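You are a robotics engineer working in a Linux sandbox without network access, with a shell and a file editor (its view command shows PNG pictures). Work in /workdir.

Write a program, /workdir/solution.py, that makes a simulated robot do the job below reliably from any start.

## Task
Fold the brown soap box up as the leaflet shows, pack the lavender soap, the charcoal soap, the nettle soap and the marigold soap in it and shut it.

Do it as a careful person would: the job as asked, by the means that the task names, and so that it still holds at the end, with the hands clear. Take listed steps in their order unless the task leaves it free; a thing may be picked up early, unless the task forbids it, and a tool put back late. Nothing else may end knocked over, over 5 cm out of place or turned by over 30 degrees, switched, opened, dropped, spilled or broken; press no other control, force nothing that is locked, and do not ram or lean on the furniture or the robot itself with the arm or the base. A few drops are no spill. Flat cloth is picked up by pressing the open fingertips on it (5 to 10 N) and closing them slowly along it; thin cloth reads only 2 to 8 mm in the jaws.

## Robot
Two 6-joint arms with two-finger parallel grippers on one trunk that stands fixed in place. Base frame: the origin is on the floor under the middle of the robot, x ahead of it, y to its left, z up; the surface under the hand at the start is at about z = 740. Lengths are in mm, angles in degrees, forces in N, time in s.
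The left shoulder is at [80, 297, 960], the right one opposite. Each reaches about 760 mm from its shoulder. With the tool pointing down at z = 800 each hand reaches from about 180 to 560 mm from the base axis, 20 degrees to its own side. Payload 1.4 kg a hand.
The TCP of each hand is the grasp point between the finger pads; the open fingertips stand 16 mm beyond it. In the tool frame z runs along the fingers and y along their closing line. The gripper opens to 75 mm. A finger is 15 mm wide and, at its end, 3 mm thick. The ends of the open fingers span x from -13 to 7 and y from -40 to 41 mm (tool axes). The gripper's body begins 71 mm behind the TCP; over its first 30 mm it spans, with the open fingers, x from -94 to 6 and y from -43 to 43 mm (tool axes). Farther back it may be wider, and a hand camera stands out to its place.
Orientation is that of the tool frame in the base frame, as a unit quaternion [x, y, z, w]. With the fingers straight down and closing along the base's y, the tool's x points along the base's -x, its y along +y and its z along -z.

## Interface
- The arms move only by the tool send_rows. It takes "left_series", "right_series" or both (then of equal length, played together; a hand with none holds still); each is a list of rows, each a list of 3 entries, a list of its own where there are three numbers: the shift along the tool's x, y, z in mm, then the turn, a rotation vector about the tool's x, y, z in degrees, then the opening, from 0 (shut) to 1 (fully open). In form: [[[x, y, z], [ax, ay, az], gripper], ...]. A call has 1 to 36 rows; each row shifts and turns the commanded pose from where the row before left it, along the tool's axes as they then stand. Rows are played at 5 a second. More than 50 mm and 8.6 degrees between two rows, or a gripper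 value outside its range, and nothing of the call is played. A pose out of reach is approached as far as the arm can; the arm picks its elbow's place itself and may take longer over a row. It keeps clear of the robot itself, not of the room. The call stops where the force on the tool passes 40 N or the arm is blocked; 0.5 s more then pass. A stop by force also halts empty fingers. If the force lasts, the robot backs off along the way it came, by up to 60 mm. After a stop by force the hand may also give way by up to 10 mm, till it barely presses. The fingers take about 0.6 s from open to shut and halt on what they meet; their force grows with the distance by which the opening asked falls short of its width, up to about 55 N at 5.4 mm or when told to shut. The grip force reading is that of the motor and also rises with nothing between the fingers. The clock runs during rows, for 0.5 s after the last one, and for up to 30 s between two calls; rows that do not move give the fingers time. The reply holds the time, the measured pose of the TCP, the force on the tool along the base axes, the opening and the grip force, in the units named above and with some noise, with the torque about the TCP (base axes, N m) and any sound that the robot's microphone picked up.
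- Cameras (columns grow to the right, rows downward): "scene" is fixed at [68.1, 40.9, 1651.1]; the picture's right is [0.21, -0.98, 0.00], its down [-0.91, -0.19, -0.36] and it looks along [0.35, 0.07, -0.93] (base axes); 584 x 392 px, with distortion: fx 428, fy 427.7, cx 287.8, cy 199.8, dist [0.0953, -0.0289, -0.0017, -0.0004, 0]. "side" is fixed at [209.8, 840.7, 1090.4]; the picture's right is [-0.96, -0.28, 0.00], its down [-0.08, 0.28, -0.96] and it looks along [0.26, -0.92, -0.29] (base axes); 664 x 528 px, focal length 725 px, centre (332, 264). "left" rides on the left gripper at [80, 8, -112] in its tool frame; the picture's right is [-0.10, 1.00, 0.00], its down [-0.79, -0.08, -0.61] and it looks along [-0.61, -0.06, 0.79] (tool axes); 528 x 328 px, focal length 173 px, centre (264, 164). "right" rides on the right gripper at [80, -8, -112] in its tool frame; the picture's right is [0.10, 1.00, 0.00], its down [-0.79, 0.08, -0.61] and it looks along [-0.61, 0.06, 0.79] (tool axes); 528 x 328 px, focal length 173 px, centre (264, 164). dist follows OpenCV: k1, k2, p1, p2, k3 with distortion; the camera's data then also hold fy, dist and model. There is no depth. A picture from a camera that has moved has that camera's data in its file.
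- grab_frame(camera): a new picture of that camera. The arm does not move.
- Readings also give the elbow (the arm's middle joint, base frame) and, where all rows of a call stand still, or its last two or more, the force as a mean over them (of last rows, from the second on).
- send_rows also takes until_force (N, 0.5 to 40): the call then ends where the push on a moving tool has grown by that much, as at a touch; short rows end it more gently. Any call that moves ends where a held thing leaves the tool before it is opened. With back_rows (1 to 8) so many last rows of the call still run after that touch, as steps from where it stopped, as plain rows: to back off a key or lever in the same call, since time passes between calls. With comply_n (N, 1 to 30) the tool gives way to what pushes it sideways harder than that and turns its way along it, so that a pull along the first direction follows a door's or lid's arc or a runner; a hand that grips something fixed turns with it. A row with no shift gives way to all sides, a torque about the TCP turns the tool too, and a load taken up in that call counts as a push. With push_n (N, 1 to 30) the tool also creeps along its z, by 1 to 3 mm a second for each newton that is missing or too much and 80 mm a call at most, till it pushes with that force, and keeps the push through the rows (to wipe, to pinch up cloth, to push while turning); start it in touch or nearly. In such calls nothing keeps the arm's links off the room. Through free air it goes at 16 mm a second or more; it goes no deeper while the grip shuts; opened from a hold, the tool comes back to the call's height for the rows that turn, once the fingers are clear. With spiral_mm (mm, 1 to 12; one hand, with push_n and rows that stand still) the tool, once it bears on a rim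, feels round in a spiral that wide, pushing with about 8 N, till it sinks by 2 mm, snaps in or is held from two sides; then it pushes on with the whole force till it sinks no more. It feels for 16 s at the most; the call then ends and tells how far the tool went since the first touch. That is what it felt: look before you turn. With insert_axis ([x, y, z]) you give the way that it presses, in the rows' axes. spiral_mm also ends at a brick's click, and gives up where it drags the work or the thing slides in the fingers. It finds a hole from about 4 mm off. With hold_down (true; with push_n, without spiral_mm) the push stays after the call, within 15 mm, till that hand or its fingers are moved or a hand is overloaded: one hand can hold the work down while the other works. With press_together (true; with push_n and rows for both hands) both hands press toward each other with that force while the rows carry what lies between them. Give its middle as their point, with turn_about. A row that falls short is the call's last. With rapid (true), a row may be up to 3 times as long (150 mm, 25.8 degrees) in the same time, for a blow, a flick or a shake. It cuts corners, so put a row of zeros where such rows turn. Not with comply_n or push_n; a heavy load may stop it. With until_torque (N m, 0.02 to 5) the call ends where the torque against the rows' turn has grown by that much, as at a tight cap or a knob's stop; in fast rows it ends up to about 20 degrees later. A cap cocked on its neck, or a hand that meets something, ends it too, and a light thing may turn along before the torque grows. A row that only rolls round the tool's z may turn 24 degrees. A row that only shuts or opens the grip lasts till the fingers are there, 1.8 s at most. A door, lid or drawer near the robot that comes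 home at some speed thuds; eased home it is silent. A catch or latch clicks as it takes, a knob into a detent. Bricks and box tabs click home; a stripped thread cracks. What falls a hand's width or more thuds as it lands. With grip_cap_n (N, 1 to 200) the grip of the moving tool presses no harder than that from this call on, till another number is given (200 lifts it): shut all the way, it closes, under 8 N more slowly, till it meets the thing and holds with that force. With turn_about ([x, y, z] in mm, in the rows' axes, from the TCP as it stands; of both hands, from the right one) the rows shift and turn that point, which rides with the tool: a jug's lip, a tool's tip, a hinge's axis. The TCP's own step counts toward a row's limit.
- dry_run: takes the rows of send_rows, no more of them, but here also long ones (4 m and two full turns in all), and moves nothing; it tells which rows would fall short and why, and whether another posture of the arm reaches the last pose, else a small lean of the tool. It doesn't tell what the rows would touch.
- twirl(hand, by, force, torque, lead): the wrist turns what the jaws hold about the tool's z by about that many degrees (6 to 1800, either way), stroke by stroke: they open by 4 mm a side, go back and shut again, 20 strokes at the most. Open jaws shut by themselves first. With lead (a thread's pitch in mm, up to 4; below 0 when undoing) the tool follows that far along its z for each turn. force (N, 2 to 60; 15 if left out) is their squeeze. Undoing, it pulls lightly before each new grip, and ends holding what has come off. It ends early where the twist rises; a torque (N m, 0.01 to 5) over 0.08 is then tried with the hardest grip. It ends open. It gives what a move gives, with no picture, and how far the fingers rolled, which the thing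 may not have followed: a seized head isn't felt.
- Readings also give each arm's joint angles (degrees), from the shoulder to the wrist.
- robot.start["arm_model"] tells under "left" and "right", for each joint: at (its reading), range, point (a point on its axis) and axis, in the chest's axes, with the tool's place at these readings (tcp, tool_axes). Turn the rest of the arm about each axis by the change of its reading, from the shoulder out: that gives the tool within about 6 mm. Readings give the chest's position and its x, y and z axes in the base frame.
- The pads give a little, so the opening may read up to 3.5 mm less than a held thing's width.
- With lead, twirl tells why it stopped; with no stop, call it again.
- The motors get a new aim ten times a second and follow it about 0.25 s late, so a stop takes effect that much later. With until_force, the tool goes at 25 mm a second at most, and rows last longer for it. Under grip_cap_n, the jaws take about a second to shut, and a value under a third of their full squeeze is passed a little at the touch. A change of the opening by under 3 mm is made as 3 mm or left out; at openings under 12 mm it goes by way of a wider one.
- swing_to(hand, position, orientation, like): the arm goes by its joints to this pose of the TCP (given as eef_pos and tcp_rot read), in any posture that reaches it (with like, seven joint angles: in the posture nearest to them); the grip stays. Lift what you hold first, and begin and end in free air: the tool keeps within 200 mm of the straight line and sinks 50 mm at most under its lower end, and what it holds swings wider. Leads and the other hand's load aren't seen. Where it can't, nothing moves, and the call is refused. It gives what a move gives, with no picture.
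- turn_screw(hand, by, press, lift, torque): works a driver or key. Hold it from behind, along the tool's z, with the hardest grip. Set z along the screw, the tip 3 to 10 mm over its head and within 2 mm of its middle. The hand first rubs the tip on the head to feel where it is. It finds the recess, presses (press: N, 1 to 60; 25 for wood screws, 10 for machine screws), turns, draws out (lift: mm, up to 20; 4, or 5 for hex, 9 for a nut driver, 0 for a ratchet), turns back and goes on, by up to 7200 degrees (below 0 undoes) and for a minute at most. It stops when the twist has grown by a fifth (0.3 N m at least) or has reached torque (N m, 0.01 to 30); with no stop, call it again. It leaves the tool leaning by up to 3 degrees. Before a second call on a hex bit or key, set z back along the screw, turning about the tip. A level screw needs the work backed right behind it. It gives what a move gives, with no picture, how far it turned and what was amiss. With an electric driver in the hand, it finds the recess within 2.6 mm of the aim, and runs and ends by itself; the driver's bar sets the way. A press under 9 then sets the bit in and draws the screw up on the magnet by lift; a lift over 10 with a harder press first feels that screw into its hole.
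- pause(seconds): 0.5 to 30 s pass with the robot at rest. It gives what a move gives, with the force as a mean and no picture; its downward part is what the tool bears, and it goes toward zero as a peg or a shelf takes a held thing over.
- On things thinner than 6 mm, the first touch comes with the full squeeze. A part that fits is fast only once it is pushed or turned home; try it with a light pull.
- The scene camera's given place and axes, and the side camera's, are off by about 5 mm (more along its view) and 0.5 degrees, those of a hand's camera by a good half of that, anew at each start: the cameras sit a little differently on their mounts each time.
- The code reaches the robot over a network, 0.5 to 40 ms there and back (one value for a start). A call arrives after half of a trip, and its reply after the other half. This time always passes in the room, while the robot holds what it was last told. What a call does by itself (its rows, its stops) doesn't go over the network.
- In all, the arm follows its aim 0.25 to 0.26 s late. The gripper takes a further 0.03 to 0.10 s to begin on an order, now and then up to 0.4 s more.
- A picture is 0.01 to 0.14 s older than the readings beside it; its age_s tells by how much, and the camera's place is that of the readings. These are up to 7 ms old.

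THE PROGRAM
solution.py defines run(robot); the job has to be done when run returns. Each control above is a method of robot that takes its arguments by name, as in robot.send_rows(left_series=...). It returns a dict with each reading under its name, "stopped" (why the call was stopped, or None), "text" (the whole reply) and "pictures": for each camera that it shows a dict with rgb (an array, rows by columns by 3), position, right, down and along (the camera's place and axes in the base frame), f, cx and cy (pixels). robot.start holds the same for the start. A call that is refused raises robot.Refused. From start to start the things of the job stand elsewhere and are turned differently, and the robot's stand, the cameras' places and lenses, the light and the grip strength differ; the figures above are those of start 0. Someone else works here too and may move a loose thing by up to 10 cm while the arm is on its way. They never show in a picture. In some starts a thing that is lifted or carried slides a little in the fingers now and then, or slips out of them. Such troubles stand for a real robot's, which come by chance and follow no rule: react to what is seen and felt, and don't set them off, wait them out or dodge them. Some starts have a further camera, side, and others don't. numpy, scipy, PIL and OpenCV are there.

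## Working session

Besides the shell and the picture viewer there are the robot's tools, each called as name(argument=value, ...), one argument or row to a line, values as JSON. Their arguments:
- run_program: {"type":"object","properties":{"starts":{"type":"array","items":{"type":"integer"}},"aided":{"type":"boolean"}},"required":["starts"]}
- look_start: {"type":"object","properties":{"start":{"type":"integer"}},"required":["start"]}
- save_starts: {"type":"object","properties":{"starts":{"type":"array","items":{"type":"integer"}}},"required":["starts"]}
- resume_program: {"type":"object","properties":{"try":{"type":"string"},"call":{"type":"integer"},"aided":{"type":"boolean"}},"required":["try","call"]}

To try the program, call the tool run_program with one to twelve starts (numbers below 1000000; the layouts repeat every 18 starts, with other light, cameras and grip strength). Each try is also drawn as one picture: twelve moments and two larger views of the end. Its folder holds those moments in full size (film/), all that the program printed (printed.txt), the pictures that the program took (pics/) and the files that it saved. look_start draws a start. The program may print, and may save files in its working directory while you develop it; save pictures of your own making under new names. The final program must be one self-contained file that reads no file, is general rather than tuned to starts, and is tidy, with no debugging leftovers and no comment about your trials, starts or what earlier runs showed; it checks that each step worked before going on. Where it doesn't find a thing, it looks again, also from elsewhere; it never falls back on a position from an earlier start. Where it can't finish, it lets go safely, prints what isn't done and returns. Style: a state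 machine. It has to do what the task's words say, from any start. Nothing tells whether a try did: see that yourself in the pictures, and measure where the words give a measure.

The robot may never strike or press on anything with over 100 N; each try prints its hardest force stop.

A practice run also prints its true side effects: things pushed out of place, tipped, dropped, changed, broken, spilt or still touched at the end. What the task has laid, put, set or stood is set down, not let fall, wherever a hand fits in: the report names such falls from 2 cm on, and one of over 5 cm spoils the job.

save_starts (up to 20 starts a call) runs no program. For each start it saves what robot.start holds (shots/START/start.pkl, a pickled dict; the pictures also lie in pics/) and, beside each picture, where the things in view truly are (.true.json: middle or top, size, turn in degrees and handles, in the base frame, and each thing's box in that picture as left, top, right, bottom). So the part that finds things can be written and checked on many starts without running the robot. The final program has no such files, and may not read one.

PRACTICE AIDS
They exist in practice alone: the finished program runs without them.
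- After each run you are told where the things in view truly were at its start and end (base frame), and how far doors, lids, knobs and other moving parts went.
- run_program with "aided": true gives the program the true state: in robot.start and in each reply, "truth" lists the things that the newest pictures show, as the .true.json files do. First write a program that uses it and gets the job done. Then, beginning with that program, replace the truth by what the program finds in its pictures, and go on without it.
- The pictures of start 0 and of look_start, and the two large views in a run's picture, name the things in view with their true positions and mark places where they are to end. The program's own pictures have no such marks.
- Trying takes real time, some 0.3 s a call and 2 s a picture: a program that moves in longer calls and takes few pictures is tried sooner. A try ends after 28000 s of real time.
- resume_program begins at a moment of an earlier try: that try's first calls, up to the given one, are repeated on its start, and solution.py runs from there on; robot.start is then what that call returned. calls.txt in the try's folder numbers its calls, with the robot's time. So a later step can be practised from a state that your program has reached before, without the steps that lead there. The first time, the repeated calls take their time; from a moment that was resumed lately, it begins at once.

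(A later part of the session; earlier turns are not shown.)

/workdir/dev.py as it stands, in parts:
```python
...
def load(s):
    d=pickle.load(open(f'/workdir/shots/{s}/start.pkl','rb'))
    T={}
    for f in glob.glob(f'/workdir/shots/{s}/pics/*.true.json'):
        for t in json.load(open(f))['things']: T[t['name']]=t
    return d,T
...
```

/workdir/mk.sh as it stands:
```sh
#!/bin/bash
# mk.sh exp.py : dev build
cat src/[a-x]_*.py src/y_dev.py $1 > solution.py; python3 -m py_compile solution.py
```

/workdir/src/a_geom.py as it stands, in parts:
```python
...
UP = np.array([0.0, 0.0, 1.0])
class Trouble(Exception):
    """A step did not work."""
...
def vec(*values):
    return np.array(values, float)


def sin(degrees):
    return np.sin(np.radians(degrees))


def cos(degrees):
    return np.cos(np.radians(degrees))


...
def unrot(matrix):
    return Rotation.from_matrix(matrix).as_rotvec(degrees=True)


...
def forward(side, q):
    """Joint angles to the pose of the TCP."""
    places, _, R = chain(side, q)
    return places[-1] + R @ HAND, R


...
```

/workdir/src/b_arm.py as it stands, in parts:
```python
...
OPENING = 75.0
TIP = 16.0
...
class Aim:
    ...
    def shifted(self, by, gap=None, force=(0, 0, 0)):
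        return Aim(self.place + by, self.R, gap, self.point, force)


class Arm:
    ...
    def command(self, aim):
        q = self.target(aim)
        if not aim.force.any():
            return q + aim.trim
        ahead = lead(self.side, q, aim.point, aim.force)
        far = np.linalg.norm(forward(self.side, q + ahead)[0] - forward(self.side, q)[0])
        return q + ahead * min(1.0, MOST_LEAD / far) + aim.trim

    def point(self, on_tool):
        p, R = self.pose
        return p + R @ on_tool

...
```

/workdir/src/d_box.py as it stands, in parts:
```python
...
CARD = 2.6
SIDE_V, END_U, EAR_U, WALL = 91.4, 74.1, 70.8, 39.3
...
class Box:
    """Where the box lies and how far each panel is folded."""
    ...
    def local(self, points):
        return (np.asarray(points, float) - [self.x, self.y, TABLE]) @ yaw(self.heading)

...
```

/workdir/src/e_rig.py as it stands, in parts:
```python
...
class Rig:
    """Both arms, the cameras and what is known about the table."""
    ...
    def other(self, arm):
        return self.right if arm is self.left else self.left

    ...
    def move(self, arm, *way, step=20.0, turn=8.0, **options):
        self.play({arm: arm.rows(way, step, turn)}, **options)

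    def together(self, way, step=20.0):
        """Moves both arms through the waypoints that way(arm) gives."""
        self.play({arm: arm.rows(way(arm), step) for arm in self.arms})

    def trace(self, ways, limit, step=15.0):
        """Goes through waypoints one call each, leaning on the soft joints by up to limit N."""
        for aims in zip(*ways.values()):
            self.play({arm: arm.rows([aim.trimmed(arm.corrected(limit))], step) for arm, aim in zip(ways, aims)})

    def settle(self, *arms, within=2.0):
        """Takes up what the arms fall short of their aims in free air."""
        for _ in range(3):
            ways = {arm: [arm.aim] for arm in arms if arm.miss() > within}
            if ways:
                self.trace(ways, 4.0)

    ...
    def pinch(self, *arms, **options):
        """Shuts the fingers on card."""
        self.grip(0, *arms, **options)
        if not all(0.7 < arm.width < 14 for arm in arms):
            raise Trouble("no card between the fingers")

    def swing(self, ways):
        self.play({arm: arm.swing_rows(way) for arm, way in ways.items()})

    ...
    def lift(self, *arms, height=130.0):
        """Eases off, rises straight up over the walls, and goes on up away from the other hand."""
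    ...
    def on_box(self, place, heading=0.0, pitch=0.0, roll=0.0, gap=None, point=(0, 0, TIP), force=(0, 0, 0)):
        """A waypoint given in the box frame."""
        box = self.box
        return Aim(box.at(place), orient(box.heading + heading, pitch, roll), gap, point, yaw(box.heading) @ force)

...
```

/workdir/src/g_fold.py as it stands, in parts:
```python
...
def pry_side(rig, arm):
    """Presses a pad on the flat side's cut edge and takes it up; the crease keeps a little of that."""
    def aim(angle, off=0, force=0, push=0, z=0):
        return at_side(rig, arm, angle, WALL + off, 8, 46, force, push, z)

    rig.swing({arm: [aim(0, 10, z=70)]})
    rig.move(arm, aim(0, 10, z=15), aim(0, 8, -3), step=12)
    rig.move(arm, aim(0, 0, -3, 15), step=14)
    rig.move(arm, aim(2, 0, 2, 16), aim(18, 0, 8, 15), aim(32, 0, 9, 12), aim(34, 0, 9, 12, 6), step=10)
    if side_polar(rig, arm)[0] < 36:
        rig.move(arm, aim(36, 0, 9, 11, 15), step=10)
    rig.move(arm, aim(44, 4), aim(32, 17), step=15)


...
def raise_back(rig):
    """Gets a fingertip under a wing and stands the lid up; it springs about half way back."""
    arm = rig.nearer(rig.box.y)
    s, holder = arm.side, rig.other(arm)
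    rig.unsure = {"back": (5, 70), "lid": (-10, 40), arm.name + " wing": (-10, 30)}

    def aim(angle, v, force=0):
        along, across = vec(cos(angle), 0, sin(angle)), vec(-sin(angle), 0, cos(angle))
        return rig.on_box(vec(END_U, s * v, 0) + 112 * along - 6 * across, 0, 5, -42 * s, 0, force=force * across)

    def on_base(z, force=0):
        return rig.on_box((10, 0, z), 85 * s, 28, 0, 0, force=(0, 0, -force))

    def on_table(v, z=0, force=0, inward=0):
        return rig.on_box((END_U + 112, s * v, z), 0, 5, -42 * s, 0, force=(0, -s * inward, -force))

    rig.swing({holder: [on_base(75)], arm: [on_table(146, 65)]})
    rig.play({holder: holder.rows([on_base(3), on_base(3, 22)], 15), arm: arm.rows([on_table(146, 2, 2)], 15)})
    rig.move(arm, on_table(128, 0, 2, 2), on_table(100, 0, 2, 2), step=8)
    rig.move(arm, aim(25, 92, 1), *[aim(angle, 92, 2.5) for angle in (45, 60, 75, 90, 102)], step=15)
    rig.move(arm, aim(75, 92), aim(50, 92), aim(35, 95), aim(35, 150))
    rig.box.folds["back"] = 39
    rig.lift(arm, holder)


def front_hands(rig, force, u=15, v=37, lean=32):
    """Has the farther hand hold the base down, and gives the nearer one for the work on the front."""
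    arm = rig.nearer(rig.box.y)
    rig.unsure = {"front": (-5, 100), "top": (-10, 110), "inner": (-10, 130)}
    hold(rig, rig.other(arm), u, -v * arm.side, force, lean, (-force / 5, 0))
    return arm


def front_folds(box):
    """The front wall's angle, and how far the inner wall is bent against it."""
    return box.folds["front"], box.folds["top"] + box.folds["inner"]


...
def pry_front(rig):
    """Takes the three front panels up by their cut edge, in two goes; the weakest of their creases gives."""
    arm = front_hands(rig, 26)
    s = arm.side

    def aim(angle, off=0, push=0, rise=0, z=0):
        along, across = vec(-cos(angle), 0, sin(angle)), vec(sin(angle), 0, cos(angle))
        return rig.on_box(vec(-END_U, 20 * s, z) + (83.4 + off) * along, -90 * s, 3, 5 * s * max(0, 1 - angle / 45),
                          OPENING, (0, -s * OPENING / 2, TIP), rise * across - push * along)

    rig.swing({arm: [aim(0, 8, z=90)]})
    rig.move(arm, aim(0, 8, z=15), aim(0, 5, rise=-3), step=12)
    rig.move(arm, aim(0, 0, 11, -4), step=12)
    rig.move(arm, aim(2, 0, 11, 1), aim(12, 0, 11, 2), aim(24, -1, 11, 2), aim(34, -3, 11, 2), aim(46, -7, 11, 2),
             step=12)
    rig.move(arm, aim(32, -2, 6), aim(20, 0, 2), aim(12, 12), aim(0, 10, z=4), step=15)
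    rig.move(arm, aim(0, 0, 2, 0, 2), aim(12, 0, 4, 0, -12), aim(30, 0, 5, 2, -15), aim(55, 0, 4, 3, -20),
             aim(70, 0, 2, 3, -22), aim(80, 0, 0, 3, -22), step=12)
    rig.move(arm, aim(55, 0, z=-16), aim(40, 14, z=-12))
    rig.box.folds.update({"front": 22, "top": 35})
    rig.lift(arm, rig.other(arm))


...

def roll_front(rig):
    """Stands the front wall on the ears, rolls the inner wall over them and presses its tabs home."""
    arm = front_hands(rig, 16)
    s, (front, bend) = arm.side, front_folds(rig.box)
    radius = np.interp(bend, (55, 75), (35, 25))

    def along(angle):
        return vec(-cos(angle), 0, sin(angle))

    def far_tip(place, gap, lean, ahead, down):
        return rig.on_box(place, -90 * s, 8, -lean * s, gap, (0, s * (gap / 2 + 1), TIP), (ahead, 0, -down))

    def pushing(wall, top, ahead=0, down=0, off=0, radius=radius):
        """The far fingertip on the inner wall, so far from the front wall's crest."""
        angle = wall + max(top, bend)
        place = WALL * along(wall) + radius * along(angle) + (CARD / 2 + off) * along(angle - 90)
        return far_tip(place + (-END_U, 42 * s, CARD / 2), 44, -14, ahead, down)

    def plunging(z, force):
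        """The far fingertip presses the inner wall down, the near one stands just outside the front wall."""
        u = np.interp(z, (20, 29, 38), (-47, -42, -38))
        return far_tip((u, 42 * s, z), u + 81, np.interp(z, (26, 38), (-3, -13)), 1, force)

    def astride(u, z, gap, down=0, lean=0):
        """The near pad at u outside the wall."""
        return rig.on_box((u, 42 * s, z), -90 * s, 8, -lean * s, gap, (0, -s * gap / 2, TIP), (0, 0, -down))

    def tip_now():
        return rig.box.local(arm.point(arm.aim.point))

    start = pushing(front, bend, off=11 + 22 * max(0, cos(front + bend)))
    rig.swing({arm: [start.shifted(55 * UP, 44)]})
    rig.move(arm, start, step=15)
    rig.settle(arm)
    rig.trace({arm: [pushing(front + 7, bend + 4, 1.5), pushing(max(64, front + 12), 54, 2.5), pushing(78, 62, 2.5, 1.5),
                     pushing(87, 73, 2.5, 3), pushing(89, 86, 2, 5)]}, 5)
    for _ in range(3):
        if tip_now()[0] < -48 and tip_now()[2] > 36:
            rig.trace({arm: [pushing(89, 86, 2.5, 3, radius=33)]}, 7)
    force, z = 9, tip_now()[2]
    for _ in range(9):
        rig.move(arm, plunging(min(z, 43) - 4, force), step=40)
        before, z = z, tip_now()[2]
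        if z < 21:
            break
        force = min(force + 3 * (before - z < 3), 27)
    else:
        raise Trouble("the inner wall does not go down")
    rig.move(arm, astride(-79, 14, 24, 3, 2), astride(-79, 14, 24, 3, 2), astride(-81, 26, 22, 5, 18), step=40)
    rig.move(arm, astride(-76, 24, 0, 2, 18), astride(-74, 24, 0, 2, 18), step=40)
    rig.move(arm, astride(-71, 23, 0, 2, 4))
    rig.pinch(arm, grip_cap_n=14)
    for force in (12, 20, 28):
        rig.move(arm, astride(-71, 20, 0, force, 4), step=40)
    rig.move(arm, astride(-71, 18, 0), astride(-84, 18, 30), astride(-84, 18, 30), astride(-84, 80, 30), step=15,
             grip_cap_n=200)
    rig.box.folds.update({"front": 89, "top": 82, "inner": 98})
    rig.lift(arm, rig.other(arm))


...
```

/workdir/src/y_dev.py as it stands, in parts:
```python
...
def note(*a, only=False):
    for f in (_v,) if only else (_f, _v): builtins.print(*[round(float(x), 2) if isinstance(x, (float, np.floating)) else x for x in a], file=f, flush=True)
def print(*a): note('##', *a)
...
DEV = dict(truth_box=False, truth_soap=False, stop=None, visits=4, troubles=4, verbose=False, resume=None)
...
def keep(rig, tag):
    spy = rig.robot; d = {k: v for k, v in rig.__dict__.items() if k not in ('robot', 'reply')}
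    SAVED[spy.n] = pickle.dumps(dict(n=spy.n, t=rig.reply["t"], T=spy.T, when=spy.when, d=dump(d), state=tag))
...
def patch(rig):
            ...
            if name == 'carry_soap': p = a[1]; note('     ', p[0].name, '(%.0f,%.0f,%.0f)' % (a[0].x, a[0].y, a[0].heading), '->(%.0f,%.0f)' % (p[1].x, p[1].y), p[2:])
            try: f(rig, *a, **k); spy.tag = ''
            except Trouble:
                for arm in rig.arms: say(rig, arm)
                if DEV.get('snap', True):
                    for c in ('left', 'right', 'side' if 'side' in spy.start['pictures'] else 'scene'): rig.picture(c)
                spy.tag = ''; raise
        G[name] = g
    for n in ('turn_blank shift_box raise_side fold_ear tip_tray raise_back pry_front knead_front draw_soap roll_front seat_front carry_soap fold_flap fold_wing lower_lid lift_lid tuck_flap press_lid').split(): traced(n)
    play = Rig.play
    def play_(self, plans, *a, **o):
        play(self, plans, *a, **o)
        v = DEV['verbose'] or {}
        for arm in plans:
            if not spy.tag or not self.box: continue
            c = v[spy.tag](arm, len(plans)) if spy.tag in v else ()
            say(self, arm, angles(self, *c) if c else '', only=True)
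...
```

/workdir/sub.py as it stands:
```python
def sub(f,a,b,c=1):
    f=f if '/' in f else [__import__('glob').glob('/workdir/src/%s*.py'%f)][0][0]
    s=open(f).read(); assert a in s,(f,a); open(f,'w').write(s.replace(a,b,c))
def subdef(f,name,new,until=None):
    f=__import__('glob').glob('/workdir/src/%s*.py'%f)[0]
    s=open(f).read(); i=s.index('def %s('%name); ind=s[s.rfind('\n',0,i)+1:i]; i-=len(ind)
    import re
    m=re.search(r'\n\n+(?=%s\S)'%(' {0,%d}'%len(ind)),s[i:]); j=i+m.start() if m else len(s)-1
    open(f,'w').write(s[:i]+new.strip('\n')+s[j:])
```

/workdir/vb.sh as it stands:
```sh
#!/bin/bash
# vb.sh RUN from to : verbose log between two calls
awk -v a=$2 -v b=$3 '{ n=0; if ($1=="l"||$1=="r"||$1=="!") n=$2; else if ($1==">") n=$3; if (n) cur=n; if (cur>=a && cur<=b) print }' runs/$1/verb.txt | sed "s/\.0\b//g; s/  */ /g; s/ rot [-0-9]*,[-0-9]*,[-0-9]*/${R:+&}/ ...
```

View /workdir/v/a.png

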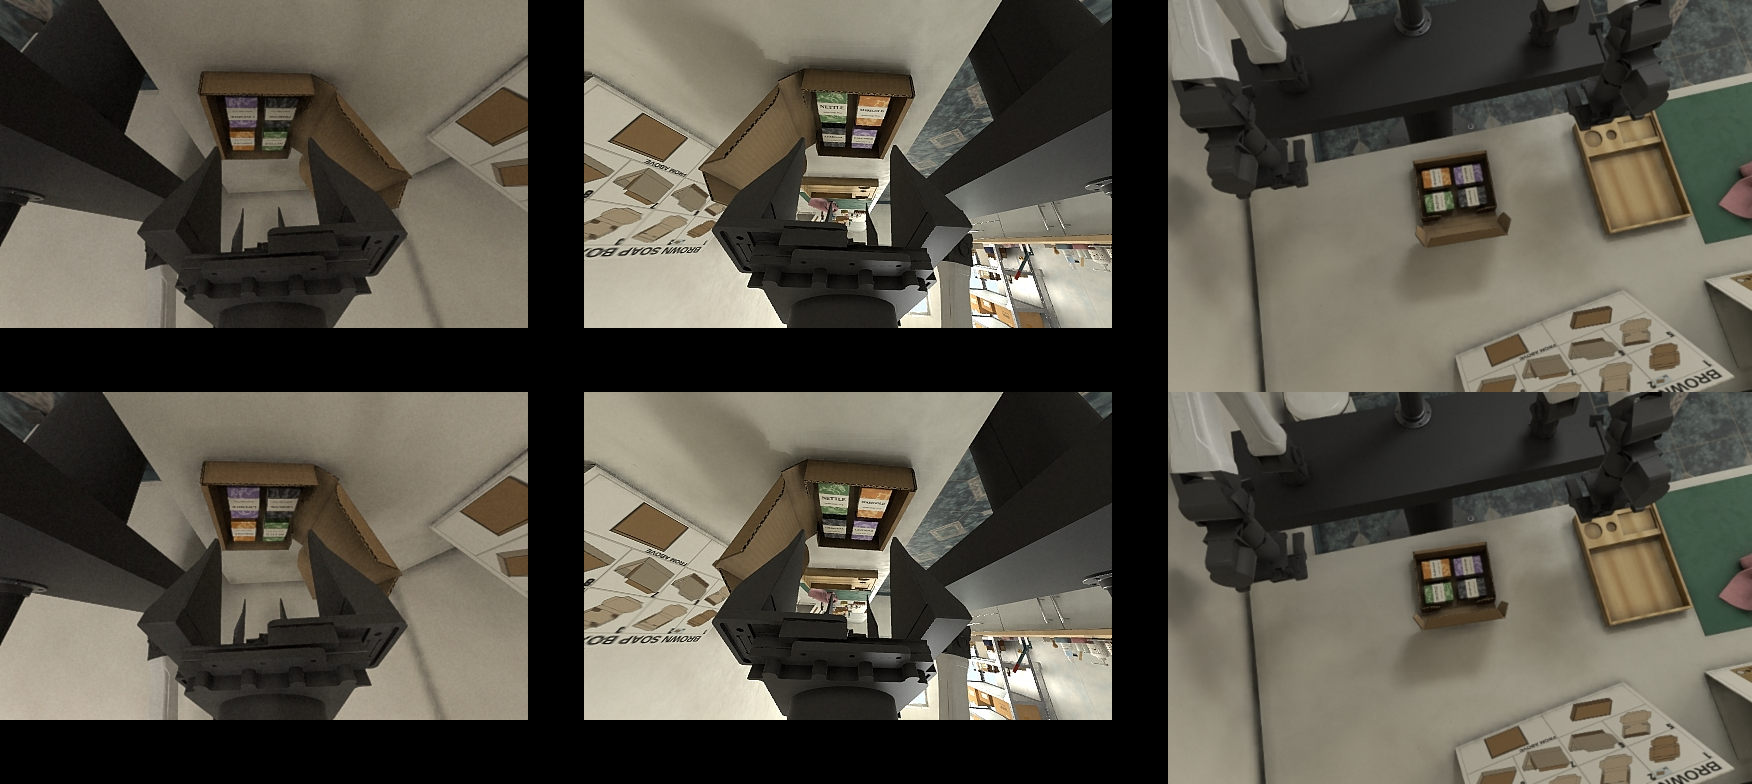

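```bash
cd /workdir; cat sub.py; python3 - <<'EOF'
from sub import *
subdef('g_','roll_front','''def roll_front(rig):
    """Stands the front wall on the ears, rolls the inner wall over them and squeezes the three together."""
    arm = front_hands(rig, 16)
    s, (front, bend) = arm.side, front_folds(rig.box)
    rolled = bend > 85

    def along(angle):
        return vec(-cos(angle), 0, sin(angle))

    def far_tip(place, gap, lean, ahead, down):
        return rig.on_box(place, -90 * s, 8, -lean * s, gap, (0, s * (gap / 2 + 1), TIP), (ahead, 0, -down))

    def pushing(wall, top, ahead=0, down=0, off=0, radius=np.interp(bend, (55, 75), (35, 25))):
        """The far fingertip on the inner wall, so far from the front wall's crest."""
        angle = wall + max(top, bend)
        place = WALL * along(wall) + radius * along(angle) + (CARD / 2 + off) * along(angle - 90)
        return far_tip(place + (-END_U, 42 * s, CARD / 2), 44, -14, ahead, down)

    def plunging(z, force):
        """The far fingertip presses the inner wall down, the near one stands just outside the front wall."""
        u = -47 if rolled else np.interp(z, (20, 29, 38), (-47, -42, -38))
        return far_tip((u, 42 * s, z), u + 81, np.interp(z, (26, 38), (-3, -13)), 1, force)

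    def astride(u, z, gap, down=0, lean=0, ahead=0):
        """The near pad at u outside the wall."""
        return rig.on_box((u, 42 * s, z), -90 * s, 8, -lean * s, gap, (0, -s * gap / 2, TIP), (ahead, 0, -down))

    def at_crest(wall, ahead=0, off=0, gap=OPENING):
        return astride(-END_U - WALL * cos(wall) - 1 - off, WALL * sin(wall) - 7, gap, 0, -14, ahead)

    def tip_now():
        return rig.box.local(arm.point(arm.aim.point))

    start = at_crest(front, off=13) if rolled else pushing(front, bend, off=11 + 22 * max(0, cos(front + bend)))
    rig.swing({arm: [start.shifted(55 * UP, start.gap)]})
    rig.move(arm, start, step=15)
    rig.settle(arm)
    if rolled:
        rig.trace({arm: [at_crest(front + 8, 2), at_crest(78, 3), at_crest(89, 3), at_crest(89, 3, gap=32)]}, 5)
    else:
        rig.trace({arm: [pushing(front + 7, bend + 4, 1.5), pushing(max(64, front + 12), 54, 2.5),
                         pushing(78, 62, 2.5, 1.5), pushing(87, 73, 2.5, 3), pushing(89, 86, 2, 5)]}, 5)
        for _ in range(3):
            if tip_now()[0] < -48 and tip_now()[2] > 36:
                rig.trace({arm: [pushing(89, 86, 2.5, 3, radius=33)]}, 7)
    force, z = (5, 40) if rolled else (9, tip_now()[2])
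    for _ in range(9):
        rig.move(arm, plunging(min(z, 43) - 4, force), step=40)
        before, z = z, tip_now()[2]
        if z < 21:
            break
        force = min(force + 3 * (before - z < 3), 27)
    else:
        raise Trouble("the inner wall does not go down")
    rig.move(arm, astride(-79, 14, 24, 3, 2), astride(-79, 14, 24, 3, 2), astride(-81, 26, 22, 5, 18), step=40)
    rig.move(arm, astride(-76, 24, 0, 2, 18), astride(-74, 24, 0, 2, 18), step=40)
    rig.move(arm, astride(-71, 23, 0, 2, 4))
    rig.pinch(arm, grip_cap_n=14)
    rig.move(arm, astride(-71, 20, 0, 12, 4, 2), astride(-71, 20, 0, 21, 4, 3), step=15)
    press_tabs(rig, rig.other(arm))
    rig.move(arm, astride(-71, 18, 0), astride(-84, 18, 30), astride(-84, 18, 30), astride(-84, 80, 30), step=15,
             grip_cap_n=200)
    rig.box.folds.update({"front": 89, "top": 85, "inner": 95})
    rig.lift(arm, rig.other(arm))


def press_tabs(rig, arm):
    """Presses on top of the front wall, which the other hand keeps squeezed, until the tabs click home."""
    def aim(z, force=0):
        return rig.on_box((4 - END_U, 64 * arm.side, z), 0, 3, -35 * arm.side, 0, force=(force / 12, 0, -force))

    clicks = rig.clicks
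    rig.move(arm, arm.aim.shifted(0 * UP), arm.aim.shifted(55 * UP), aim(58))
    rig.settle(arm, within=1.5)
    rig.move(arm, aim(44, 4), step=6)
    for force in (12, 19, 25, 30):
        rig.move(arm, aim(42, force))
        if rig.clicks > clicks:
            break
    rig.move(arm, aim(42, 15))
''')
sub('g_','''    rig.move(arm, aim(0, 10, z=15), aim(0, 8, -3), step=12)
''','''    rig.move(arm, aim(0, 10, z=13))
    rig.move(arm, aim(0, 8, -3), step=5)
''')
sub('g_','''    rig.move(arm, aim(0, 8, z=15), aim(0, 5, rise=-3), step=12)
''','''    rig.move(arm, aim(0, 8, z=13))
    rig.move(arm, aim(0, 5, rise=-3), step=5)
''')
sub('g_','''    rig.move(arm, on_table(128, 0, 2, 2), on_table(100, 0, 2, 2), step=8)
''','''    rig.move(arm, on_table(127, 0, 2, 2), step=8)
    rig.move(arm, on_table(102, 0, 2, 2), step=3.5)
''')
EOF
cat > e.py <<'EOF'
DEV.update(troubles=1, resume=[('087_start44',374),('087_start47',423),('087_start52',422),('087_start30',662)], visits=2,
  verbose=dict.fromkeys(('lower_lid',), lambda arm,n: () if arm.name=='left' and n==2 else ('side',) if 'side' in SPY[0].start['pictures'] else ('scene',)))
_seat = seating_front
def seating_front(rig): return None
def tucking(rig): return None
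EOF
./mk.sh e.py; python3 -c "
import pickle
for r in ('44','47','52','30'): print(r, sorted(pickle.load(open('/workdir/runs/087_start%s/keep.pkl'%r,'rb')))[-16:])"; ls runs/087_start30/pics | grep -c side
```

```text
def sub(f,a,b,c=1):
    f=f if '/' in f else [__import__('glob').glob('/workdir/src/%s*.py'%f)][0][0]
    s=open(f).read(); assert a in s,(f,a); open(f,'w').write(s.replace(a,b,c))
def subdef(f,name,new,until=None):
    f=__import__('glob').glob('/workdir/src/%s*.py'%f)[0]
    s=open(f).read(); i=s.index('def %s('%name); ind=s[s.rfind('\n',0,i)+1:i]; i-=len(ind)
    import re
    m=re.search(r'\n\n+(?=%s\S)'%(' {0,%d}'%len(ind)),s[i:]); j=i+m.start() if m else len(s)-1
    open(f,'w').write(s[:i]+new.strip('\n')+s[j:])
44 [215, 239, 259, 279, 291, 306, 322, 340, 374, 405, 430, 456, 482, 513, 529, 555]
47 [240, 262, 284, 304, 316, 331, 346, 364, 386, 423, 454, 469, 506, 542, 568, 597]
52 [143, 181, 194, 216, 237, 257, 278, 299, 311, 325, 340, 357, 392, 422, 460, 498]
30 [452, 468, 482, 508, 535, 561, 586, 587, 613, 641, 662, 681, 700, 718, 736, 756]
4
```

resume_program(
  try="087_start44",
  call=374,
  aided=true,
)

```text
start 44: the program ran to its end; ended at 625 s after 33 calls; force stops 0; side effects: none; picture: runs/088_start44/film.png
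truly, at the start (base frame, mm): brown soap box middle [430.0, -37.0, 741.0], turned -90.0 degrees; lavender soap middle [280.0, 205.0, 752.0], turned -60.0 degrees; brown soap box inside top [432.0, -37.0, 743.0], turned -90.0 degrees; charcoal soap middle [502.0, 205.0, 752.0], turned 122.0 degrees; nettle soap middle [463.0, -238.0, 752.0], turned 69.0 degrees; marigold soap middle [357.0, -228.0, 752.0], turned 113.0 degrees; brown soap box right front ear middle [335.0, -147.0, 741.0], turned to 0.0 degrees (shut 90.0, open 0.0); brown soap box left front ear middle [335.0, 74.0, 741.0], turned to 0.0 degrees (shut 90.0, open 0.0); brown soap box inner wall middle [291.0, -37.0, 741.0], turned to 0.0 degrees (shut 90.0, open 0.0); brown soap box wall top middle [313.0, -37.0, 741.0], turned to 0.0 degrees (shut 90.0, open 0.0); brown soap box front wall middle [336.0, -37.0, 741.0], turned to -0.0 degrees (shut 90.0, open 0.0); brown soap box right side middle [430.0, -148.0, 741.0], turned to 0.0 degrees (shut 90.0, open 0.0); brown soap box left side middle [430.0, 75.0, 741.0], turned to 0.0 degrees (shut 90.0, open 0.0); brown soap box right back ear middle [523.0, -147.0, 741.0], turned to 0.0 degrees (shut 90.0, open 0.0); brown soap box left back ear middle [523.0, 74.0, 741.0], turned to 0.0 degrees (shut 90.0, open 0.0); gift crate middle [408.0, 400.0, 756.0], turned -90.0 degrees
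truly, at the end (base frame, mm): brown soap box middle [398.0, -22.0, 741.0], turned -85.0 degrees; lavender soap middle [280.0, 205.0, 752.0], turned -60.0 degrees; brown soap box inside top [399.0, -22.0, 743.0], turned -85.0 degrees; charcoal soap middle [502.0, 205.0, 752.0], turned 122.0 degrees; nettle soap middle [451.0, -295.0, 752.0], turned 69.0 degrees; marigold soap middle [359.0, -244.0, 752.0], turned -180.0 degrees; gift crate middle [408.0, 400.0, 756.0], turned -90.0 degrees; brown soap box right front ear middle [332.0, -95.0, 761.0], turned to 89.5 degrees (shut 90.0, open 0.0); brown soap box right side middle [405.0, -114.0, 761.0], turned to 89.6 degrees (shut 90.0, open 0.0); brown soap box left side middle [390.0, 69.0, 761.0], turned to 89.6 degrees (shut 90.0, open 0.0); brown soap box left front ear middle [322.0, 39.0, 761.0], turned to 89.5 degrees (shut 90.0, open 0.0); brown soap box wall top middle [327.0, -28.0, 781.0], turned to 81.0 degrees (shut 90.0, open 0.0); brown soap box front wall middle [324.0, -28.0, 761.0], turned to 89.3 degrees (shut 90.0, open 0.0); brown soap box inner wall middle [331.0, -28.0, 762.0], turned to 97.9 degrees (shut 90.0, open 0.0); brown soap box right back ear middle [473.0, -86.0, 761.0], turned to 92.7 degrees (shut 90.0, open 0.0); brown soap box left back ear middle [462.0, 52.0, 761.0], turned to 92.6 degrees (shut 90.0, open 0.0)
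truly, parts that move: brown soap box right front ear turns from 90 (shut) to 0 (open) degrees: 0 at the start, -55.1 to 158.9 on the way, 89.5 at the end; brown soap box left front ear turns from 90 (shut) to 0 (open) degrees: 0 at the start, -49.3 to 158.3 on the way, 89.5 at the end; brown soap box inner wall turns from 90 (shut) to 0 (open) degrees: 0 at the start, -1.5 to 120.1 on the way, 97.9 at the end; brown soap box wall top turns from 90 (shut) to 0 (open) degrees: 0 at the start, 0 to 89.5 on the way, 81 at the end; brown soap box front wall turns from 90 (shut) to 0 (open) degrees: -0 at the start, -0 to 91.8 on the way, 89.3 at the end; brown soap box right side turns from 90 (shut) to 0 (open) degrees: 0 at the start, 0 to 154.9 on the way, 89.6 at the end; brown soap box left side turns from 90 (shut) to 0 (open) degrees: 0 at the start, 0 to 153.1 on the way, 89.6 at the end; brown soap box right back ear turns from 90 (shut) to 0 (open) degrees: 0 at the start, -55.1 to 172.1 on the way, 92.7 at the end
```

resume_program(
  try="087_start52",
  call=422,
  aided=true,
)

```text
start 52: the program ran to its end; ended at 738 s after 59 calls; force stops 2, the hardest at 40 N; side effects: soap box front is still touched; soap box inner is still touched; picture: runs/089_start52/film.png
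truly, at the start (base frame, mm): brown soap box middle [312.0, -43.0, 741.0], turned -79.0 degrees; lavender soap middle [293.0, 192.0, 752.0], turned -60.0 degrees; brown soap box inside top [313.0, -43.0, 743.0], turned -79.0 degrees; charcoal soap middle [437.0, 135.0, 752.0], turned -161.0 degrees; nettle soap middle [385.0, -369.0, 752.0], turned 152.0 degrees; marigold soap middle [402.0, -275.0, 752.0], turned 67.0 degrees; brown soap box left side middle [291.0, 66.0, 741.0], turned to 0.0 degrees (shut 90.0, open 0.0); brown soap box left back ear middle [382.0, 83.0, 741.0], turned to 0.0 degrees (shut 90.0, open 0.0); brown soap box back wall middle [404.0, -26.0, 741.0], turned to -0.0 degrees (shut 90.0, open 0.0); brown soap box left front ear middle [197.0, 48.0, 741.0], turned to 0.0 degrees (shut 90.0, open 0.0); brown soap box left lid wing middle [474.0, 91.0, 741.0], turned to 0.0 degrees (shut 90.0, open 0.0); brown soap box right side middle [332.0, -152.0, 741.0], turned to 0.0 degrees (shut 90.0, open 0.0); brown soap box right front ear middle [239.0, -170.0, 741.0], turned to 0.0 degrees (shut 90.0, open 0.0); brown soap box front wall middle [219.0, -61.0, 741.0], turned to -0.0 degrees (shut 90.0, open 0.0); brown soap box lid middle [491.0, -9.0, 741.0], turned to 0.0 degrees (shut 90.0, open 0.0); brown soap box wall top middle [197.0, -65.0, 741.0], turned to 0.0 degrees (shut 90.0, open 0.0)
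truly, at the end (base frame, mm): brown soap box middle [395.0, 5.0, 741.0], turned -89.0 degrees; lavender soap middle [293.0, 192.0, 752.0], turned -60.0 degrees; brown soap box inside top [397.0, 5.0, 743.0], turned -89.0 degrees; charcoal soap middle [435.0, 182.0, 752.0], turned -180.0 degrees; nettle soap middle [385.0, -369.0, 752.0], turned 152.0 degrees; marigold soap middle [402.0, -275.0, 752.0], turned 67.0 degrees; brown soap box left front ear middle [323.0, 72.0, 762.0], turned to 90.0 degrees (shut 90.0, open 0.0); brown soap box wall top middle [325.0, 4.0, 782.0], turned to 65.0 degrees (shut 90.0, open 0.0); brown soap box inner wall middle [327.0, 4.0, 764.0], turned to 114.8 degrees (shut 90.0, open 0.0); brown soap box front wall middle [321.0, 4.0, 761.0], turned to 90.6 degrees (shut 90.0, open 0.0); brown soap box right side middle [396.0, -87.0, 761.0], turned to 87.5 degrees (shut 90.0, open 0.0); brown soap box right front ear middle [325.0, -64.0, 762.0], turned to 90.0 degrees (shut 90.0, open 0.0); brown soap box left side middle [394.0, 97.0, 761.0], turned to 87.5 degrees (shut 90.0, open 0.0); brown soap box right back ear middle [470.0, -64.0, 762.0], turned to 82.3 degrees (shut 90.0, open 0.0); brown soap box back wall middle [486.0, 6.0, 752.0], turned to 31.2 degrees (shut 90.0, open 0.0); brown soap box left back ear middle [465.0, 76.0, 762.0], turned to 90.2 degrees (shut 90.0, open 0.0)
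truly, parts that move: brown soap box left side turns from 90 (shut) to 0 (open) degrees: 0 at the start, 0 to 145.6 on the way, 87.5 at the end; brown soap box left back ear turns from 90 (shut) to 0 (open) degrees: 0 at the start, -24.8 to 172 on the way, 90.2 at the end; brown soap box back wall turns from 90 (shut) to 0 (open) degrees: -0 at the start, -0.3 to 85.2 on the way, 31.2 at the end; brown soap box left front ear turns from 90 (shut) to 0 (open) degrees: 0 at the start, -24.8 to 162.3 on the way, 90 at the end; brown soap box left lid wing turns from 90 (shut) to 0 (open) degrees: 0 at the start, 0 to 24.7 on the way, 8.6 at the end; brown soap box right side turns from 90 (shut) to 0 (open) degrees: 0 at the start, 0 to 148.8 on the way, 87.5 at the end; brown soap box right front ear turns from 90 (shut) to 0 (open) degrees: 0 at the start, -34.1 to 160.3 on the way, 90 at the end; brown soap box front wall turns from 90 (shut) to 0 (open) degrees: -0 at the start, -0 to 91.7 on the way, 90.6 at the end
```

resume_program(
  try="087_start30",
  call=662,
  aided=true,
)

```text
start 30: the program ran to its end; ended at 1015 s after 30 calls; force stops 0; side effects: none; picture: runs/090_start30/film.png
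truly, at the start (base frame, mm): brown soap box middle [403.0, 58.0, 741.0], turned -128.0 degrees; lavender soap middle [346.0, 275.0, 752.0], turned -130.0 degrees; brown soap box inside top [404.0, 57.0, 743.0], turned -128.0 degrees; charcoal soap middle [451.0, 238.0, 752.0], turned 179.0 degrees; nettle soap middle [301.0, -172.0, 752.0], turned -5.0 degrees; marigold soap middle [476.0, -278.0, 752.0], turned -13.0 degrees; brown soap box right side middle [334.0, -29.0, 741.0], turned to 0.0 degrees (shut 90.0, open 0.0); brown soap box right back ear middle [407.0, -86.0, 741.0], turned to 0.0 degrees (shut 90.0, open 0.0); brown soap box right front ear middle [260.0, 30.0, 741.0], turned to 0.0 degrees (shut 90.0, open 0.0); brown soap box wall top middle [311.0, 130.0, 741.0], turned to 0.0 degrees (shut 90.0, open 0.0); brown soap box inner wall middle [293.0, 144.0, 741.0], turned to 0.0 degrees (shut 90.0, open 0.0); brown soap box front wall middle [329.0, 116.0, 741.0], turned to -0.0 degrees (shut 90.0, open 0.0); brown soap box right lid wing middle [485.0, -136.0, 741.0], turned to 0.0 degrees (shut 90.0, open 0.0); brown soap box back wall middle [476.0, 0.0, 741.0], turned to -0.0 degrees (shut 90.0, open 0.0); brown soap box left front ear middle [397.0, 204.0, 741.0], turned to 0.0 degrees (shut 90.0, open 0.0); brown soap box left side middle [472.0, 146.0, 741.0], turned to 0.0 degrees (shut 90.0, open 0.0)
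truly, at the end (base frame, mm): brown soap box middle [358.0, 15.0, 741.0], turned -93.0 degrees; lavender soap middle [337.0, 55.0, 755.0], turned 87.0 degrees; brown soap box inside top [360.0, 15.0, 743.0], turned -93.0 degrees; charcoal soap middle [395.0, 52.0, 755.0], turned 87.0 degrees; nettle soap middle [390.0, -30.0, 755.0], turned 87.0 degrees; marigold soap middle [329.0, -24.0, 755.0], turned 86.0 degrees; gift crate middle [408.0, 450.0, 756.0], turned -90.0 degrees; brown soap box left lid wing middle [365.0, 103.0, 795.0], turned to 87.0 degrees (shut 90.0, open 0.0); brown soap box left side middle [364.0, 107.0, 761.0], turned to 89.7 degrees (shut 90.0, open 0.0); brown soap box left front ear middle [292.0, 87.0, 761.0], turned to 89.5 degrees (shut 90.0, open 0.0); brown soap box right lid wing middle [355.0, -73.0, 795.0], turned to 87.0 degrees (shut 90.0, open 0.0); brown soap box right side middle [353.0, -76.0, 761.0], turned to 89.8 degrees (shut 90.0, open 0.0); brown soap box lid flap middle [291.0, 19.0, 827.0], turned to 48.4 degrees (shut 90.0, open 0.0); brown soap box right front ear middle [283.0, -48.0, 761.0], turned to 89.5 degrees (shut 90.0, open 0.0); brown soap box left back ear middle [433.0, 80.0, 761.0], turned to 90.1 degrees (shut 90.0, open 0.0); brown soap box wall top middle [287.0, 19.0, 781.0], turned to 87.1 degrees (shut 90.0, open 0.0)
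truly, parts that move: brown soap box right side turns from 90 (shut) to 0 (open) degrees: 0 at the start, -0.1 to 160.5 on the way, 89.8 at the end; brown soap box right back ear turns from 90 (shut) to 0 (open) degrees: 0 at the start, -76.6 to 172.1 on the way, 90.1 at the end; brown soap box right front ear turns from 90 (shut) to 0 (open) degrees: 0 at the start, -76.6 to 159.4 on the way, 89.5 at the end; brown soap box wall top turns from 90 (shut) to 0 (open) degrees: 0 at the start, -0.7 to 97.1 on the way, 87.1 at the end; brown soap box inner wall turns from 90 (shut) to 0 (open) degrees: 0 at the start, -0.9 to 119.8 on the way, 91.8 at the end; brown soap box front wall turns from 90 (shut) to 0 (open) degrees: -0 at the start, -0 to 91.5 on the way, 89.2 at the end; brown soap box right lid wing turns from 90 (shut) to 0 (open) degrees: 0 at the start, -0.5 to 114.6 on the way, 87 at the end; brown soap box back wall turns from 90 (shut) to 0 (open) degrees: -0 at the start, -0.3 to 84.8 on the way, 73 at the end
```

```bash
cd /workdir; R=1 ./vb.sh 088_start44 388 420; R=1 ./vb.sh 089_start52 422 500; ./vb.sh 090_start30 662 700
```

```text
 r 388 -38,-42,37 1,0,-12 tip -46,-41,36 rot -1,2,0 F -2,2,12 w44 
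 r 389 -41,-42,32 1,0,-12 tip -48,-46,18 rot -1,2,0 F 0,0,4 w41.1 
 r 390 -81,-42,26 0,0,-5 tip -83,-48,20 rot -3,-1,1 F -11,-4,2 w24.8 
 r 391 -74,-42,24 0,0,-2 tip -76,-48,19 rot -3,-1,1 F -2,-1,2 w14.5 
 r 392 -71,-42,23 0,0,-2 tip -73,-45,19 rot -2,0,1 F 0,-1,0 w8.9 
 r 394 -71,-42,20 3,0,-21 tip -72,-47,16 rot -2,0,1 F -3,1,18 w9.5 
 l 395 -70,64,58 tip -69,65,57 rot 1,0,0 F 3,-1,-2 w0 
 l 396 -70,64,58 tip -69,64,58 rot 0,0,0 F 4,-2,-2 w0 
 l 397 -70,64,44 0,0,-4 tip -71,68,45 rot 1,1,0 F -3,2,6 w0 
 ! 398 ['heard: click, click']
 l 398 -70,64,42 1,0,-12 tip -70,70,43 rot 1,1,0 F -4,2,13 w0 
 l 399 -70,64,42 1,0,-15 tip -72,69,42 rot 2,1,0 F -1,2,20 w0 
 r 400 -84,-42,80 tip -85,-42,75 rot 0,0,0 F 2,1,-2 w29.8 
 r 401 -86,-77,130 tip -84,-75,128 rot 0,0,0 F 2,2,0 w29.8 
 l 401 -68,99,130 tip -68,100,127 rot 1,0,0 F 0,-1,-2 w0 
 T 399,-21,5 F=89 T=81 I=98 B=32 LS=90 LFE=90 LBE=93 RS=90 RFE=90 RBE=93 RW=8 
END 407 t 625.3 real 76.75 clicks 2
 > roll_front 422
 r 423 15,-37,75 tip 14,-37,75 rot 0,0,0 F -8,-3,1 w0 
 r 424 15,-37,3 -3,0,-16 tip 11,-37,0 rot -1,1,0 F -1,-1,17 w0 
 l 425 -115,42,77 tip -118,44,78 rot 0,1,0 F -3,5,1 w74.9 
 l 426 -115,42,22 tip -115,42,24 rot 0,0,0 F -1,0,3 w74.9 
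 l 427 -115,42,22 tip -116,43,22 rot 0,0,0 F -1,1,2 w74.9 
 l 428 -98,42,25 2,0,0 tip -94,40,26 rot 0,-1,0 F -4,4,1 w74.9 
 l 429 -83,42,31 3,0,0 tip -83,41,30 rot 0,0,0 F -4,2,0 w74.9 
 l 430 -76,42,32 3,0,0 tip -80,41,31 rot 0,1,0 F -8,5,-1 w74.9 
 l 431 -76,42,32 3,0,0 tip -74,43,33 rot 0,1,0 F 0,-4,-1 w32 
 l 432 -47,42,36 1,0,-5 tip -46,43,35 rot 0,-1,0 F -2,2,4 w35.2 
 l 433 -47,42,31 1,0,-5 tip -46,44,29 rot 0,-1,0 F -5,4,4 w35.2 
 l 434 -47,42,25 1,0,-5 tip -44,44,23 rot 0,-1,0 F -5,4,3 w35.2 
 l 435 -47,42,19 1,0,-5 tip -44,42,19 rot 0,-1,0 F 0,0,5 w35.2 
 l 436 -81,42,26 0,0,-5 tip -82,45,19 rot 1,-2,-1 F -9,4,4 w23.7 
 l 437 -74,42,24 0,0,-2 tip -75,45,19 rot 1,-1,0 F 2,-4,-1 w13.8 
 l 438 -71,42,23 0,0,-2 tip -72,44,19 rot 1,0,-1 F 0,-1,0 w8.6 
 l 440 -71,42,20 3,0,-21 tip -72,45,16 rot 1,0,-1 F -2,-1,18 w9.3 
 ! 441 ['right hand out of reach, : row 10 (row 10: the arm would meet the other arm; short by 17 mm and 1 degrees)']
 l 441 -71,42,20 3,0,-21 tip -72,45,16 rot 1,0,-1 F -2,0,17 w9.3 
 r 441 -70,-64,58 tip -4,-42,54 rot -3,1,0 F 4,1,-1 w0 
## TROUBLE 444 rolling_front a pose is out of reach
 T 394,2,2 F=52 T=48 I=68 B=32 FL=-16 LS=84 LFE=82 LBE=90 LW=9 RS=84 RFE=83 RBE=82 
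 > roll_front 458
 r 459 15,-37,75 tip 13,-38,76 rot 0,0,0 F -4,-3,2 w0 
 r 460 15,-37,3 -3,0,-16 tip 10,-38,0 rot -1,1,0 F -1,-1,16 w0 
 l 461 -115,42,77 tip -116,42,77 rot 0,0,0 F 3,-3,-1 w74.9 
 l 462 -115,42,22 tip -114,41,24 rot 0,0,0 F -1,1,2 w74.9 
 l 463 -115,42,22 tip -116,42,22 rot 0,0,0 F 0,0,2 w74.9 
 l 464 -98,42,25 2,0,0 tip -95,42,25 rot 0,-1,0 F -5,5,0 w74.9 
 l 465 -83,42,31 3,0,0 tip -83,42,31 rot 0,0,0 F 2,-5,-3 w74.9 
 l 466 -76,42,32 3,0,0 tip -80,43,31 rot 0,1,0 F -9,5,1 w74.9 
 l 467 -76,42,32 3,0,0 tip -75,43,32 rot 0,1,0 F -3,1,0 w32.6 
 l 468 -47,42,36 1,0,-5 tip -47,43,34 rot 0,0,0 F -2,2,4 w32.3 
 l 469 -47,42,30 1,0,-5 tip -46,43,29 rot 0,0,0 F -5,5,3 w32.3 
 l 470 -47,42,25 1,0,-5 tip -45,43,26 rot 0,-1,0 F -4,2,4 w32.3 
 l 471 -47,42,22 1,0,-5 tip -45,43,23 rot 0,-1,0 F -2,4,6 w32.6 
 l 472 -47,42,19 1,0,-5 tip -44,44,20 rot 0,-1,0 F -1,0,6 w32.6 
 l 473 -81,42,26 0,0,-5 tip -82,45,21 rot 2,-1,-1 F -5,2,2 w23 
 l 474 -74,42,24 0,0,-2 tip -76,46,20 rot 2,0,0 F -9,7,2 w13.8 
 l 475 -71,42,23 0,0,-2 tip -72,44,20 rot 1,0,-1 F -1,-2,2 w9 
 l 477 -71,42,20 3,0,-21 tip -73,45,17 rot 1,0,-1 F -3,-1,19 w9.6 
 ! 478 ['right hand out of reach, : row 10 (row 10: the arm would meet the other arm; short by 18 mm and 1 degrees)']
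 l 478 -71,42,20 3,0,-21 tip -73,46,17 rot 1,0,-1 F -2,-1,19 w9.6 
 r 478 -70,-64,58 tip -4,-43,55 rot -3,1,0 F 0,-1,0 w0 
## TROUBLE 481 rolling_front a pose is out of reach
 > lower_lid 662
 l 663 129,144,133 tip 131,144,135 F -4,1,0 w0 
 r 664 132,-144,133 tip 131,-149,135 F -7,-3,0 w0 [BW=41 LBE=89 LFE=90 LLW=64 LS=90 L=25 LF=48 RBE=90 RLW=59 RS=90 box=359,15,741/-3/0]
 l 665 127,106,115 tip 128,105,118 F 1,0,2 w0 
 r 666 127,-106,115 tip 127,-108,120 F 1,0,3 w0
 l 667 127,106,115 tip 127,105,115 F -1,0,0 w0 
 r 668 127,-106,115 tip 126,-106,114 F 0,1,1 w0
 l 669 115,96,119 0,-2,0 tip 115,95,114 F 9,1,-1 w0 
 r 670 115,-96,119 0,2,0 tip 117,-94,115 F 7,0,1 w0 [BW=44 LLW=76 L=27 RLW=71 box=359,16,741/-3/0]
 l 671 108,91,121 0,-4,0 tip 105,89,117 F 0,4,-2 w0 
 r 672 108,-91,121 0,4,0 tip 106,-89,119 F 2,-2,-2 w0 [BW=50 LLW=89 L=26 RLW=86]
 l 673 82,88,125 0,-5,0 tip 83,88,125 F 7,2,-2 w0 
 r 674 82,-88,125 0,5,0 tip 83,-88,126 F 9,-1,-1 w0 [BW=60 LLW=92 RLW=89 box=359,16,742/-3/1]
 l 675 40,88,116 0,-5,0 tip 40,88,118 F 9,5,0 w0 
 r 676 40,-88,116 0,5,0 tip 40,-87,117 F -3,-6,-2 w0 [BW=73 L=36 RLW=90 box=358,16,741/-3/0]
 l 677 5,88,93 -1,-5,0 tip 4,88,94 F 2,5,2 w0 
 r 678 5,-88,93 -1,5,0 tip 3,-87,94 F 8,-2,-1 w0 [LLW=93 L=51 RFE=90]
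 l 679 -14,88,69 -1,-5,-1 tip -13,88,71 F 1,5,4 w0 
 r 680 -14,-88,69 -1,5,-1 tip -14,-87,72 F 0,-4,2 w0 [LBE=90 LLW=96 L=59]
 l 681 -17,88,57 0,-5,-1 tip -17,88,56 F 0,5,3 w0 
 r 682 -17,-88,57 0,5,-1 tip -18,-88,56 F 0,-3,3 w0 [L=69]
 l 683 -17,116,57 tip -15,113,55 F 3,-1,-1 w0 
 r 684 -17,-116,57 tip -17,-116,58 F 2,2,0 w0 [LLW=87 L=67 RLW=87 box=358,15,741/-3/0]
 l 685 -18,151,130 tip -18,149,127 F 1,-2,-2 w0 
 r 686 -15,-151,130 tip -17,-152,129 F 0,2,-5 w0
 T 357,15,-3 F=89 T=87 I=92 B=91 L=67 FL=48 LS=90 LFE=90 LBE=90 LW=87 RS=90 RFE=90 RBE=90 RW=87 
END 692 t 1014.8 real 98.5 clicks 2
```

```bash
cd /workdir; cat > e.py <<'EOF'
def run(robot):
    rig = Rig(robot)
    def long_rows(arm, aims):
        out=[]; p0,R0=arm.motor_pose
        for aim in aims:
            p,R=forward(arm.side, arm.command(aim))
            out.append([(R0.T@(p-p0)).tolist(), unrot(R0.T@R).tolist(), 0.0]); p0,R0=p,R
        return out
    for x,y in ((390,0),(390,20),(390,70),(450,0),(450,70)):
        rig.box=Box(x,y,0); arm=rig.left; h=rig.right; s=1
        for pitch in (8,18,28):
            line=[]
            for head,hp,lean,v in ((0,3,35,64),(0,3,45,64),(0,3,35,78),(0,3,45,78),(0,15,35,64),(-25,3,35,64),(25,3,35,64),(90,30,0,64),(60,30,15,64)):
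                a=rig.on_box((-71,42,20),-90,pitch,-4,0,force=(3,0,-21))
                def b(z,f=0): return rig.on_box((-70,-v,z),head,hp,lean,0,force=(0,0,-f))
                r=robot.dry_run(left_series=long_rows(arm,[a.shifted(vec(0,100,80)),a,a,a,a]), right_series=long_rows(h,[b(58).shifted(vec(50,-150,80)),b(58).shifted(vec(50,-150,80)),b(58),b(42),b(42,30)]))['text']
                m=re.findall(r'row (\d): ([^;]*); short by (\d+)',r)
                line.append('ok' if 'every row is in reach' in r else '/'.join('%s%s%s'%(i,w.split()[-1][0],d) for i,w,d in m[:1]) or r[:80])
            note(x,y,pitch,line)
EOF
./mk.sh e.py
```

```text
(no output)
```

run_program(
  starts=[0],
  aided=true,
)

```text
start 0: the program ran to its end; ended at 2 s after 135 calls; force stops 0; side effects: none; picture: runs/091_start0/film.png
truly, at the start (base frame, mm): brown soap box middle [325.0, 96.0, 741.0], turned -82.0 degrees; lavender soap middle [343.0, 277.0, 752.0], turned 17.0 degrees; brown soap box inside top [326.0, 96.0, 743.0], turned -82.0 degrees; charcoal soap middle [444.0, 305.0, 752.0], turned -85.0 degrees; nettle soap middle [276.0, -133.0, 752.0], turned -134.0 degrees; marigold soap middle [426.0, -130.0, 752.0], turned 116.0 degrees; brown soap box right side middle [341.0, -14.0, 741.0], turned to 0.0 degrees (shut 90.0, open 0.0); brown soap box right front ear middle [247.0, -28.0, 741.0], turned to 0.0 degrees (shut 90.0, open 0.0); brown soap box right back ear middle [433.0, 0.0, 741.0], turned to 0.0 degrees (shut 90.0, open 0.0); brown soap box front wall middle [232.0, 82.0, 741.0], turned to -0.0 degrees (shut 90.0, open 0.0); brown soap box left side middle [308.0, 206.0, 741.0], turned to 0.0 degrees (shut 90.0, open 0.0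); brown soap box wall top middle [209.0, 79.0, 741.0], turned to 0.0 degrees (shut 90.0, open 0.0); brown soap box inner wall middle [187.0, 75.0, 741.0], turned to 0.0 degrees (shut 90.0, open 0.0); brown soap box back wall middle [417.0, 110.0, 741.0], turned to -0.0 degrees (shut 90.0, open 0.0); brown soap box left front ear middle [214.0, 192.0, 741.0], turned to 0.0 degrees (shut 90.0, open 0.0); brown soap box left back ear middle [400.0, 219.0, 741.0], turned to 0.0 degrees (shut 90.0, open 0.0)
truly, at the end (base frame, mm): brown soap box middle [325.0, 96.0, 741.0], turned -82.0 degrees; lavender soap middle [343.0, 277.0, 752.0], turned 17.0 degrees; brown soap box inside top [326.0, 96.0, 743.0], turned -82.0 degrees; charcoal soap middle [444.0, 305.0, 752.0], turned -85.0 degrees; nettle soap middle [276.0, -133.0, 752.0], turned -134.0 degrees; marigold soap middle [426.0, -130.0, 752.0], turned 116.0 degrees; brown soap box right side middle [341.0, -14.0, 741.0], turned to 0.0 degrees (shut 90.0, open 0.0); brown soap box right front ear middle [247.0, -28.0, 741.0], turned to 0.0 degrees (shut 90.0, open 0.0); brown soap box right back ear middle [433.0, 0.0, 741.0], turned to 0.0 degrees (shut 90.0, open 0.0); brown soap box front wall middle [232.0, 82.0, 741.0], turned to -0.0 degrees (shut 90.0, open 0.0); brown soap box left side middle [308.0, 206.0, 741.0], turned to 0.0 degrees (shut 90.0, open 0.0); brown soap box wall top middle [209.0, 79.0, 741.0], turned to 0.0 degrees (shut 90.0, open 0.0); brown soap box inner wall middle [187.0, 75.0, 741.0], turned to 0.0 degrees (shut 90.0, open 0.0); brown soap box back wall middle [417.0, 110.0, 741.0], turned to -0.0 degrees (shut 90.0, open 0.0); brown soap box left front ear middle [214.0,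 192.0, 741.0], turned to 0.0 degrees (shut 90.0, open 0.0); brown soap box left back ear middle [400.0, 219.0, 741.0], turned to 0.0 degrees (shut 90.0, open 0.0)
truly, parts that move: brown soap box right side turns from 90 (shut) to 0 (open) degrees: 0 at the start, 0 to 0 on the way, 0 at the end; brown soap box right front ear turns from 90 (shut) to 0 (open) degrees: 0 at the start, 0 to 0 on the way, 0 at the end; brown soap box right back ear turns from 90 (shut) to 0 (open) degrees: 0 at the start, 0 to 0 on the way, 0 at the end; brown soap box front wall turns from 90 (shut) to 0 (open) degrees: -0 at the start, -0 to -0 on the way, -0 at the end; brown soap box left side turns from 90 (shut) to 0 (open) degrees: 0 at the start, 0 to 0 on the way, 0 at the end; brown soap box wall top turns from 90 (shut) to 0 (open) degrees: 0 at the start, 0 to 0 on the way, 0 at the end; brown soap box inner wall turns from 90 (shut) to 0 (open) degrees: 0 at the start, 0 to 0 on the way, 0 at the end; brown soap box back wall turns from 90 (shut) to 0 (open) degrees: -0 at the start, -0 to -0 on the way, -0 at the end
```

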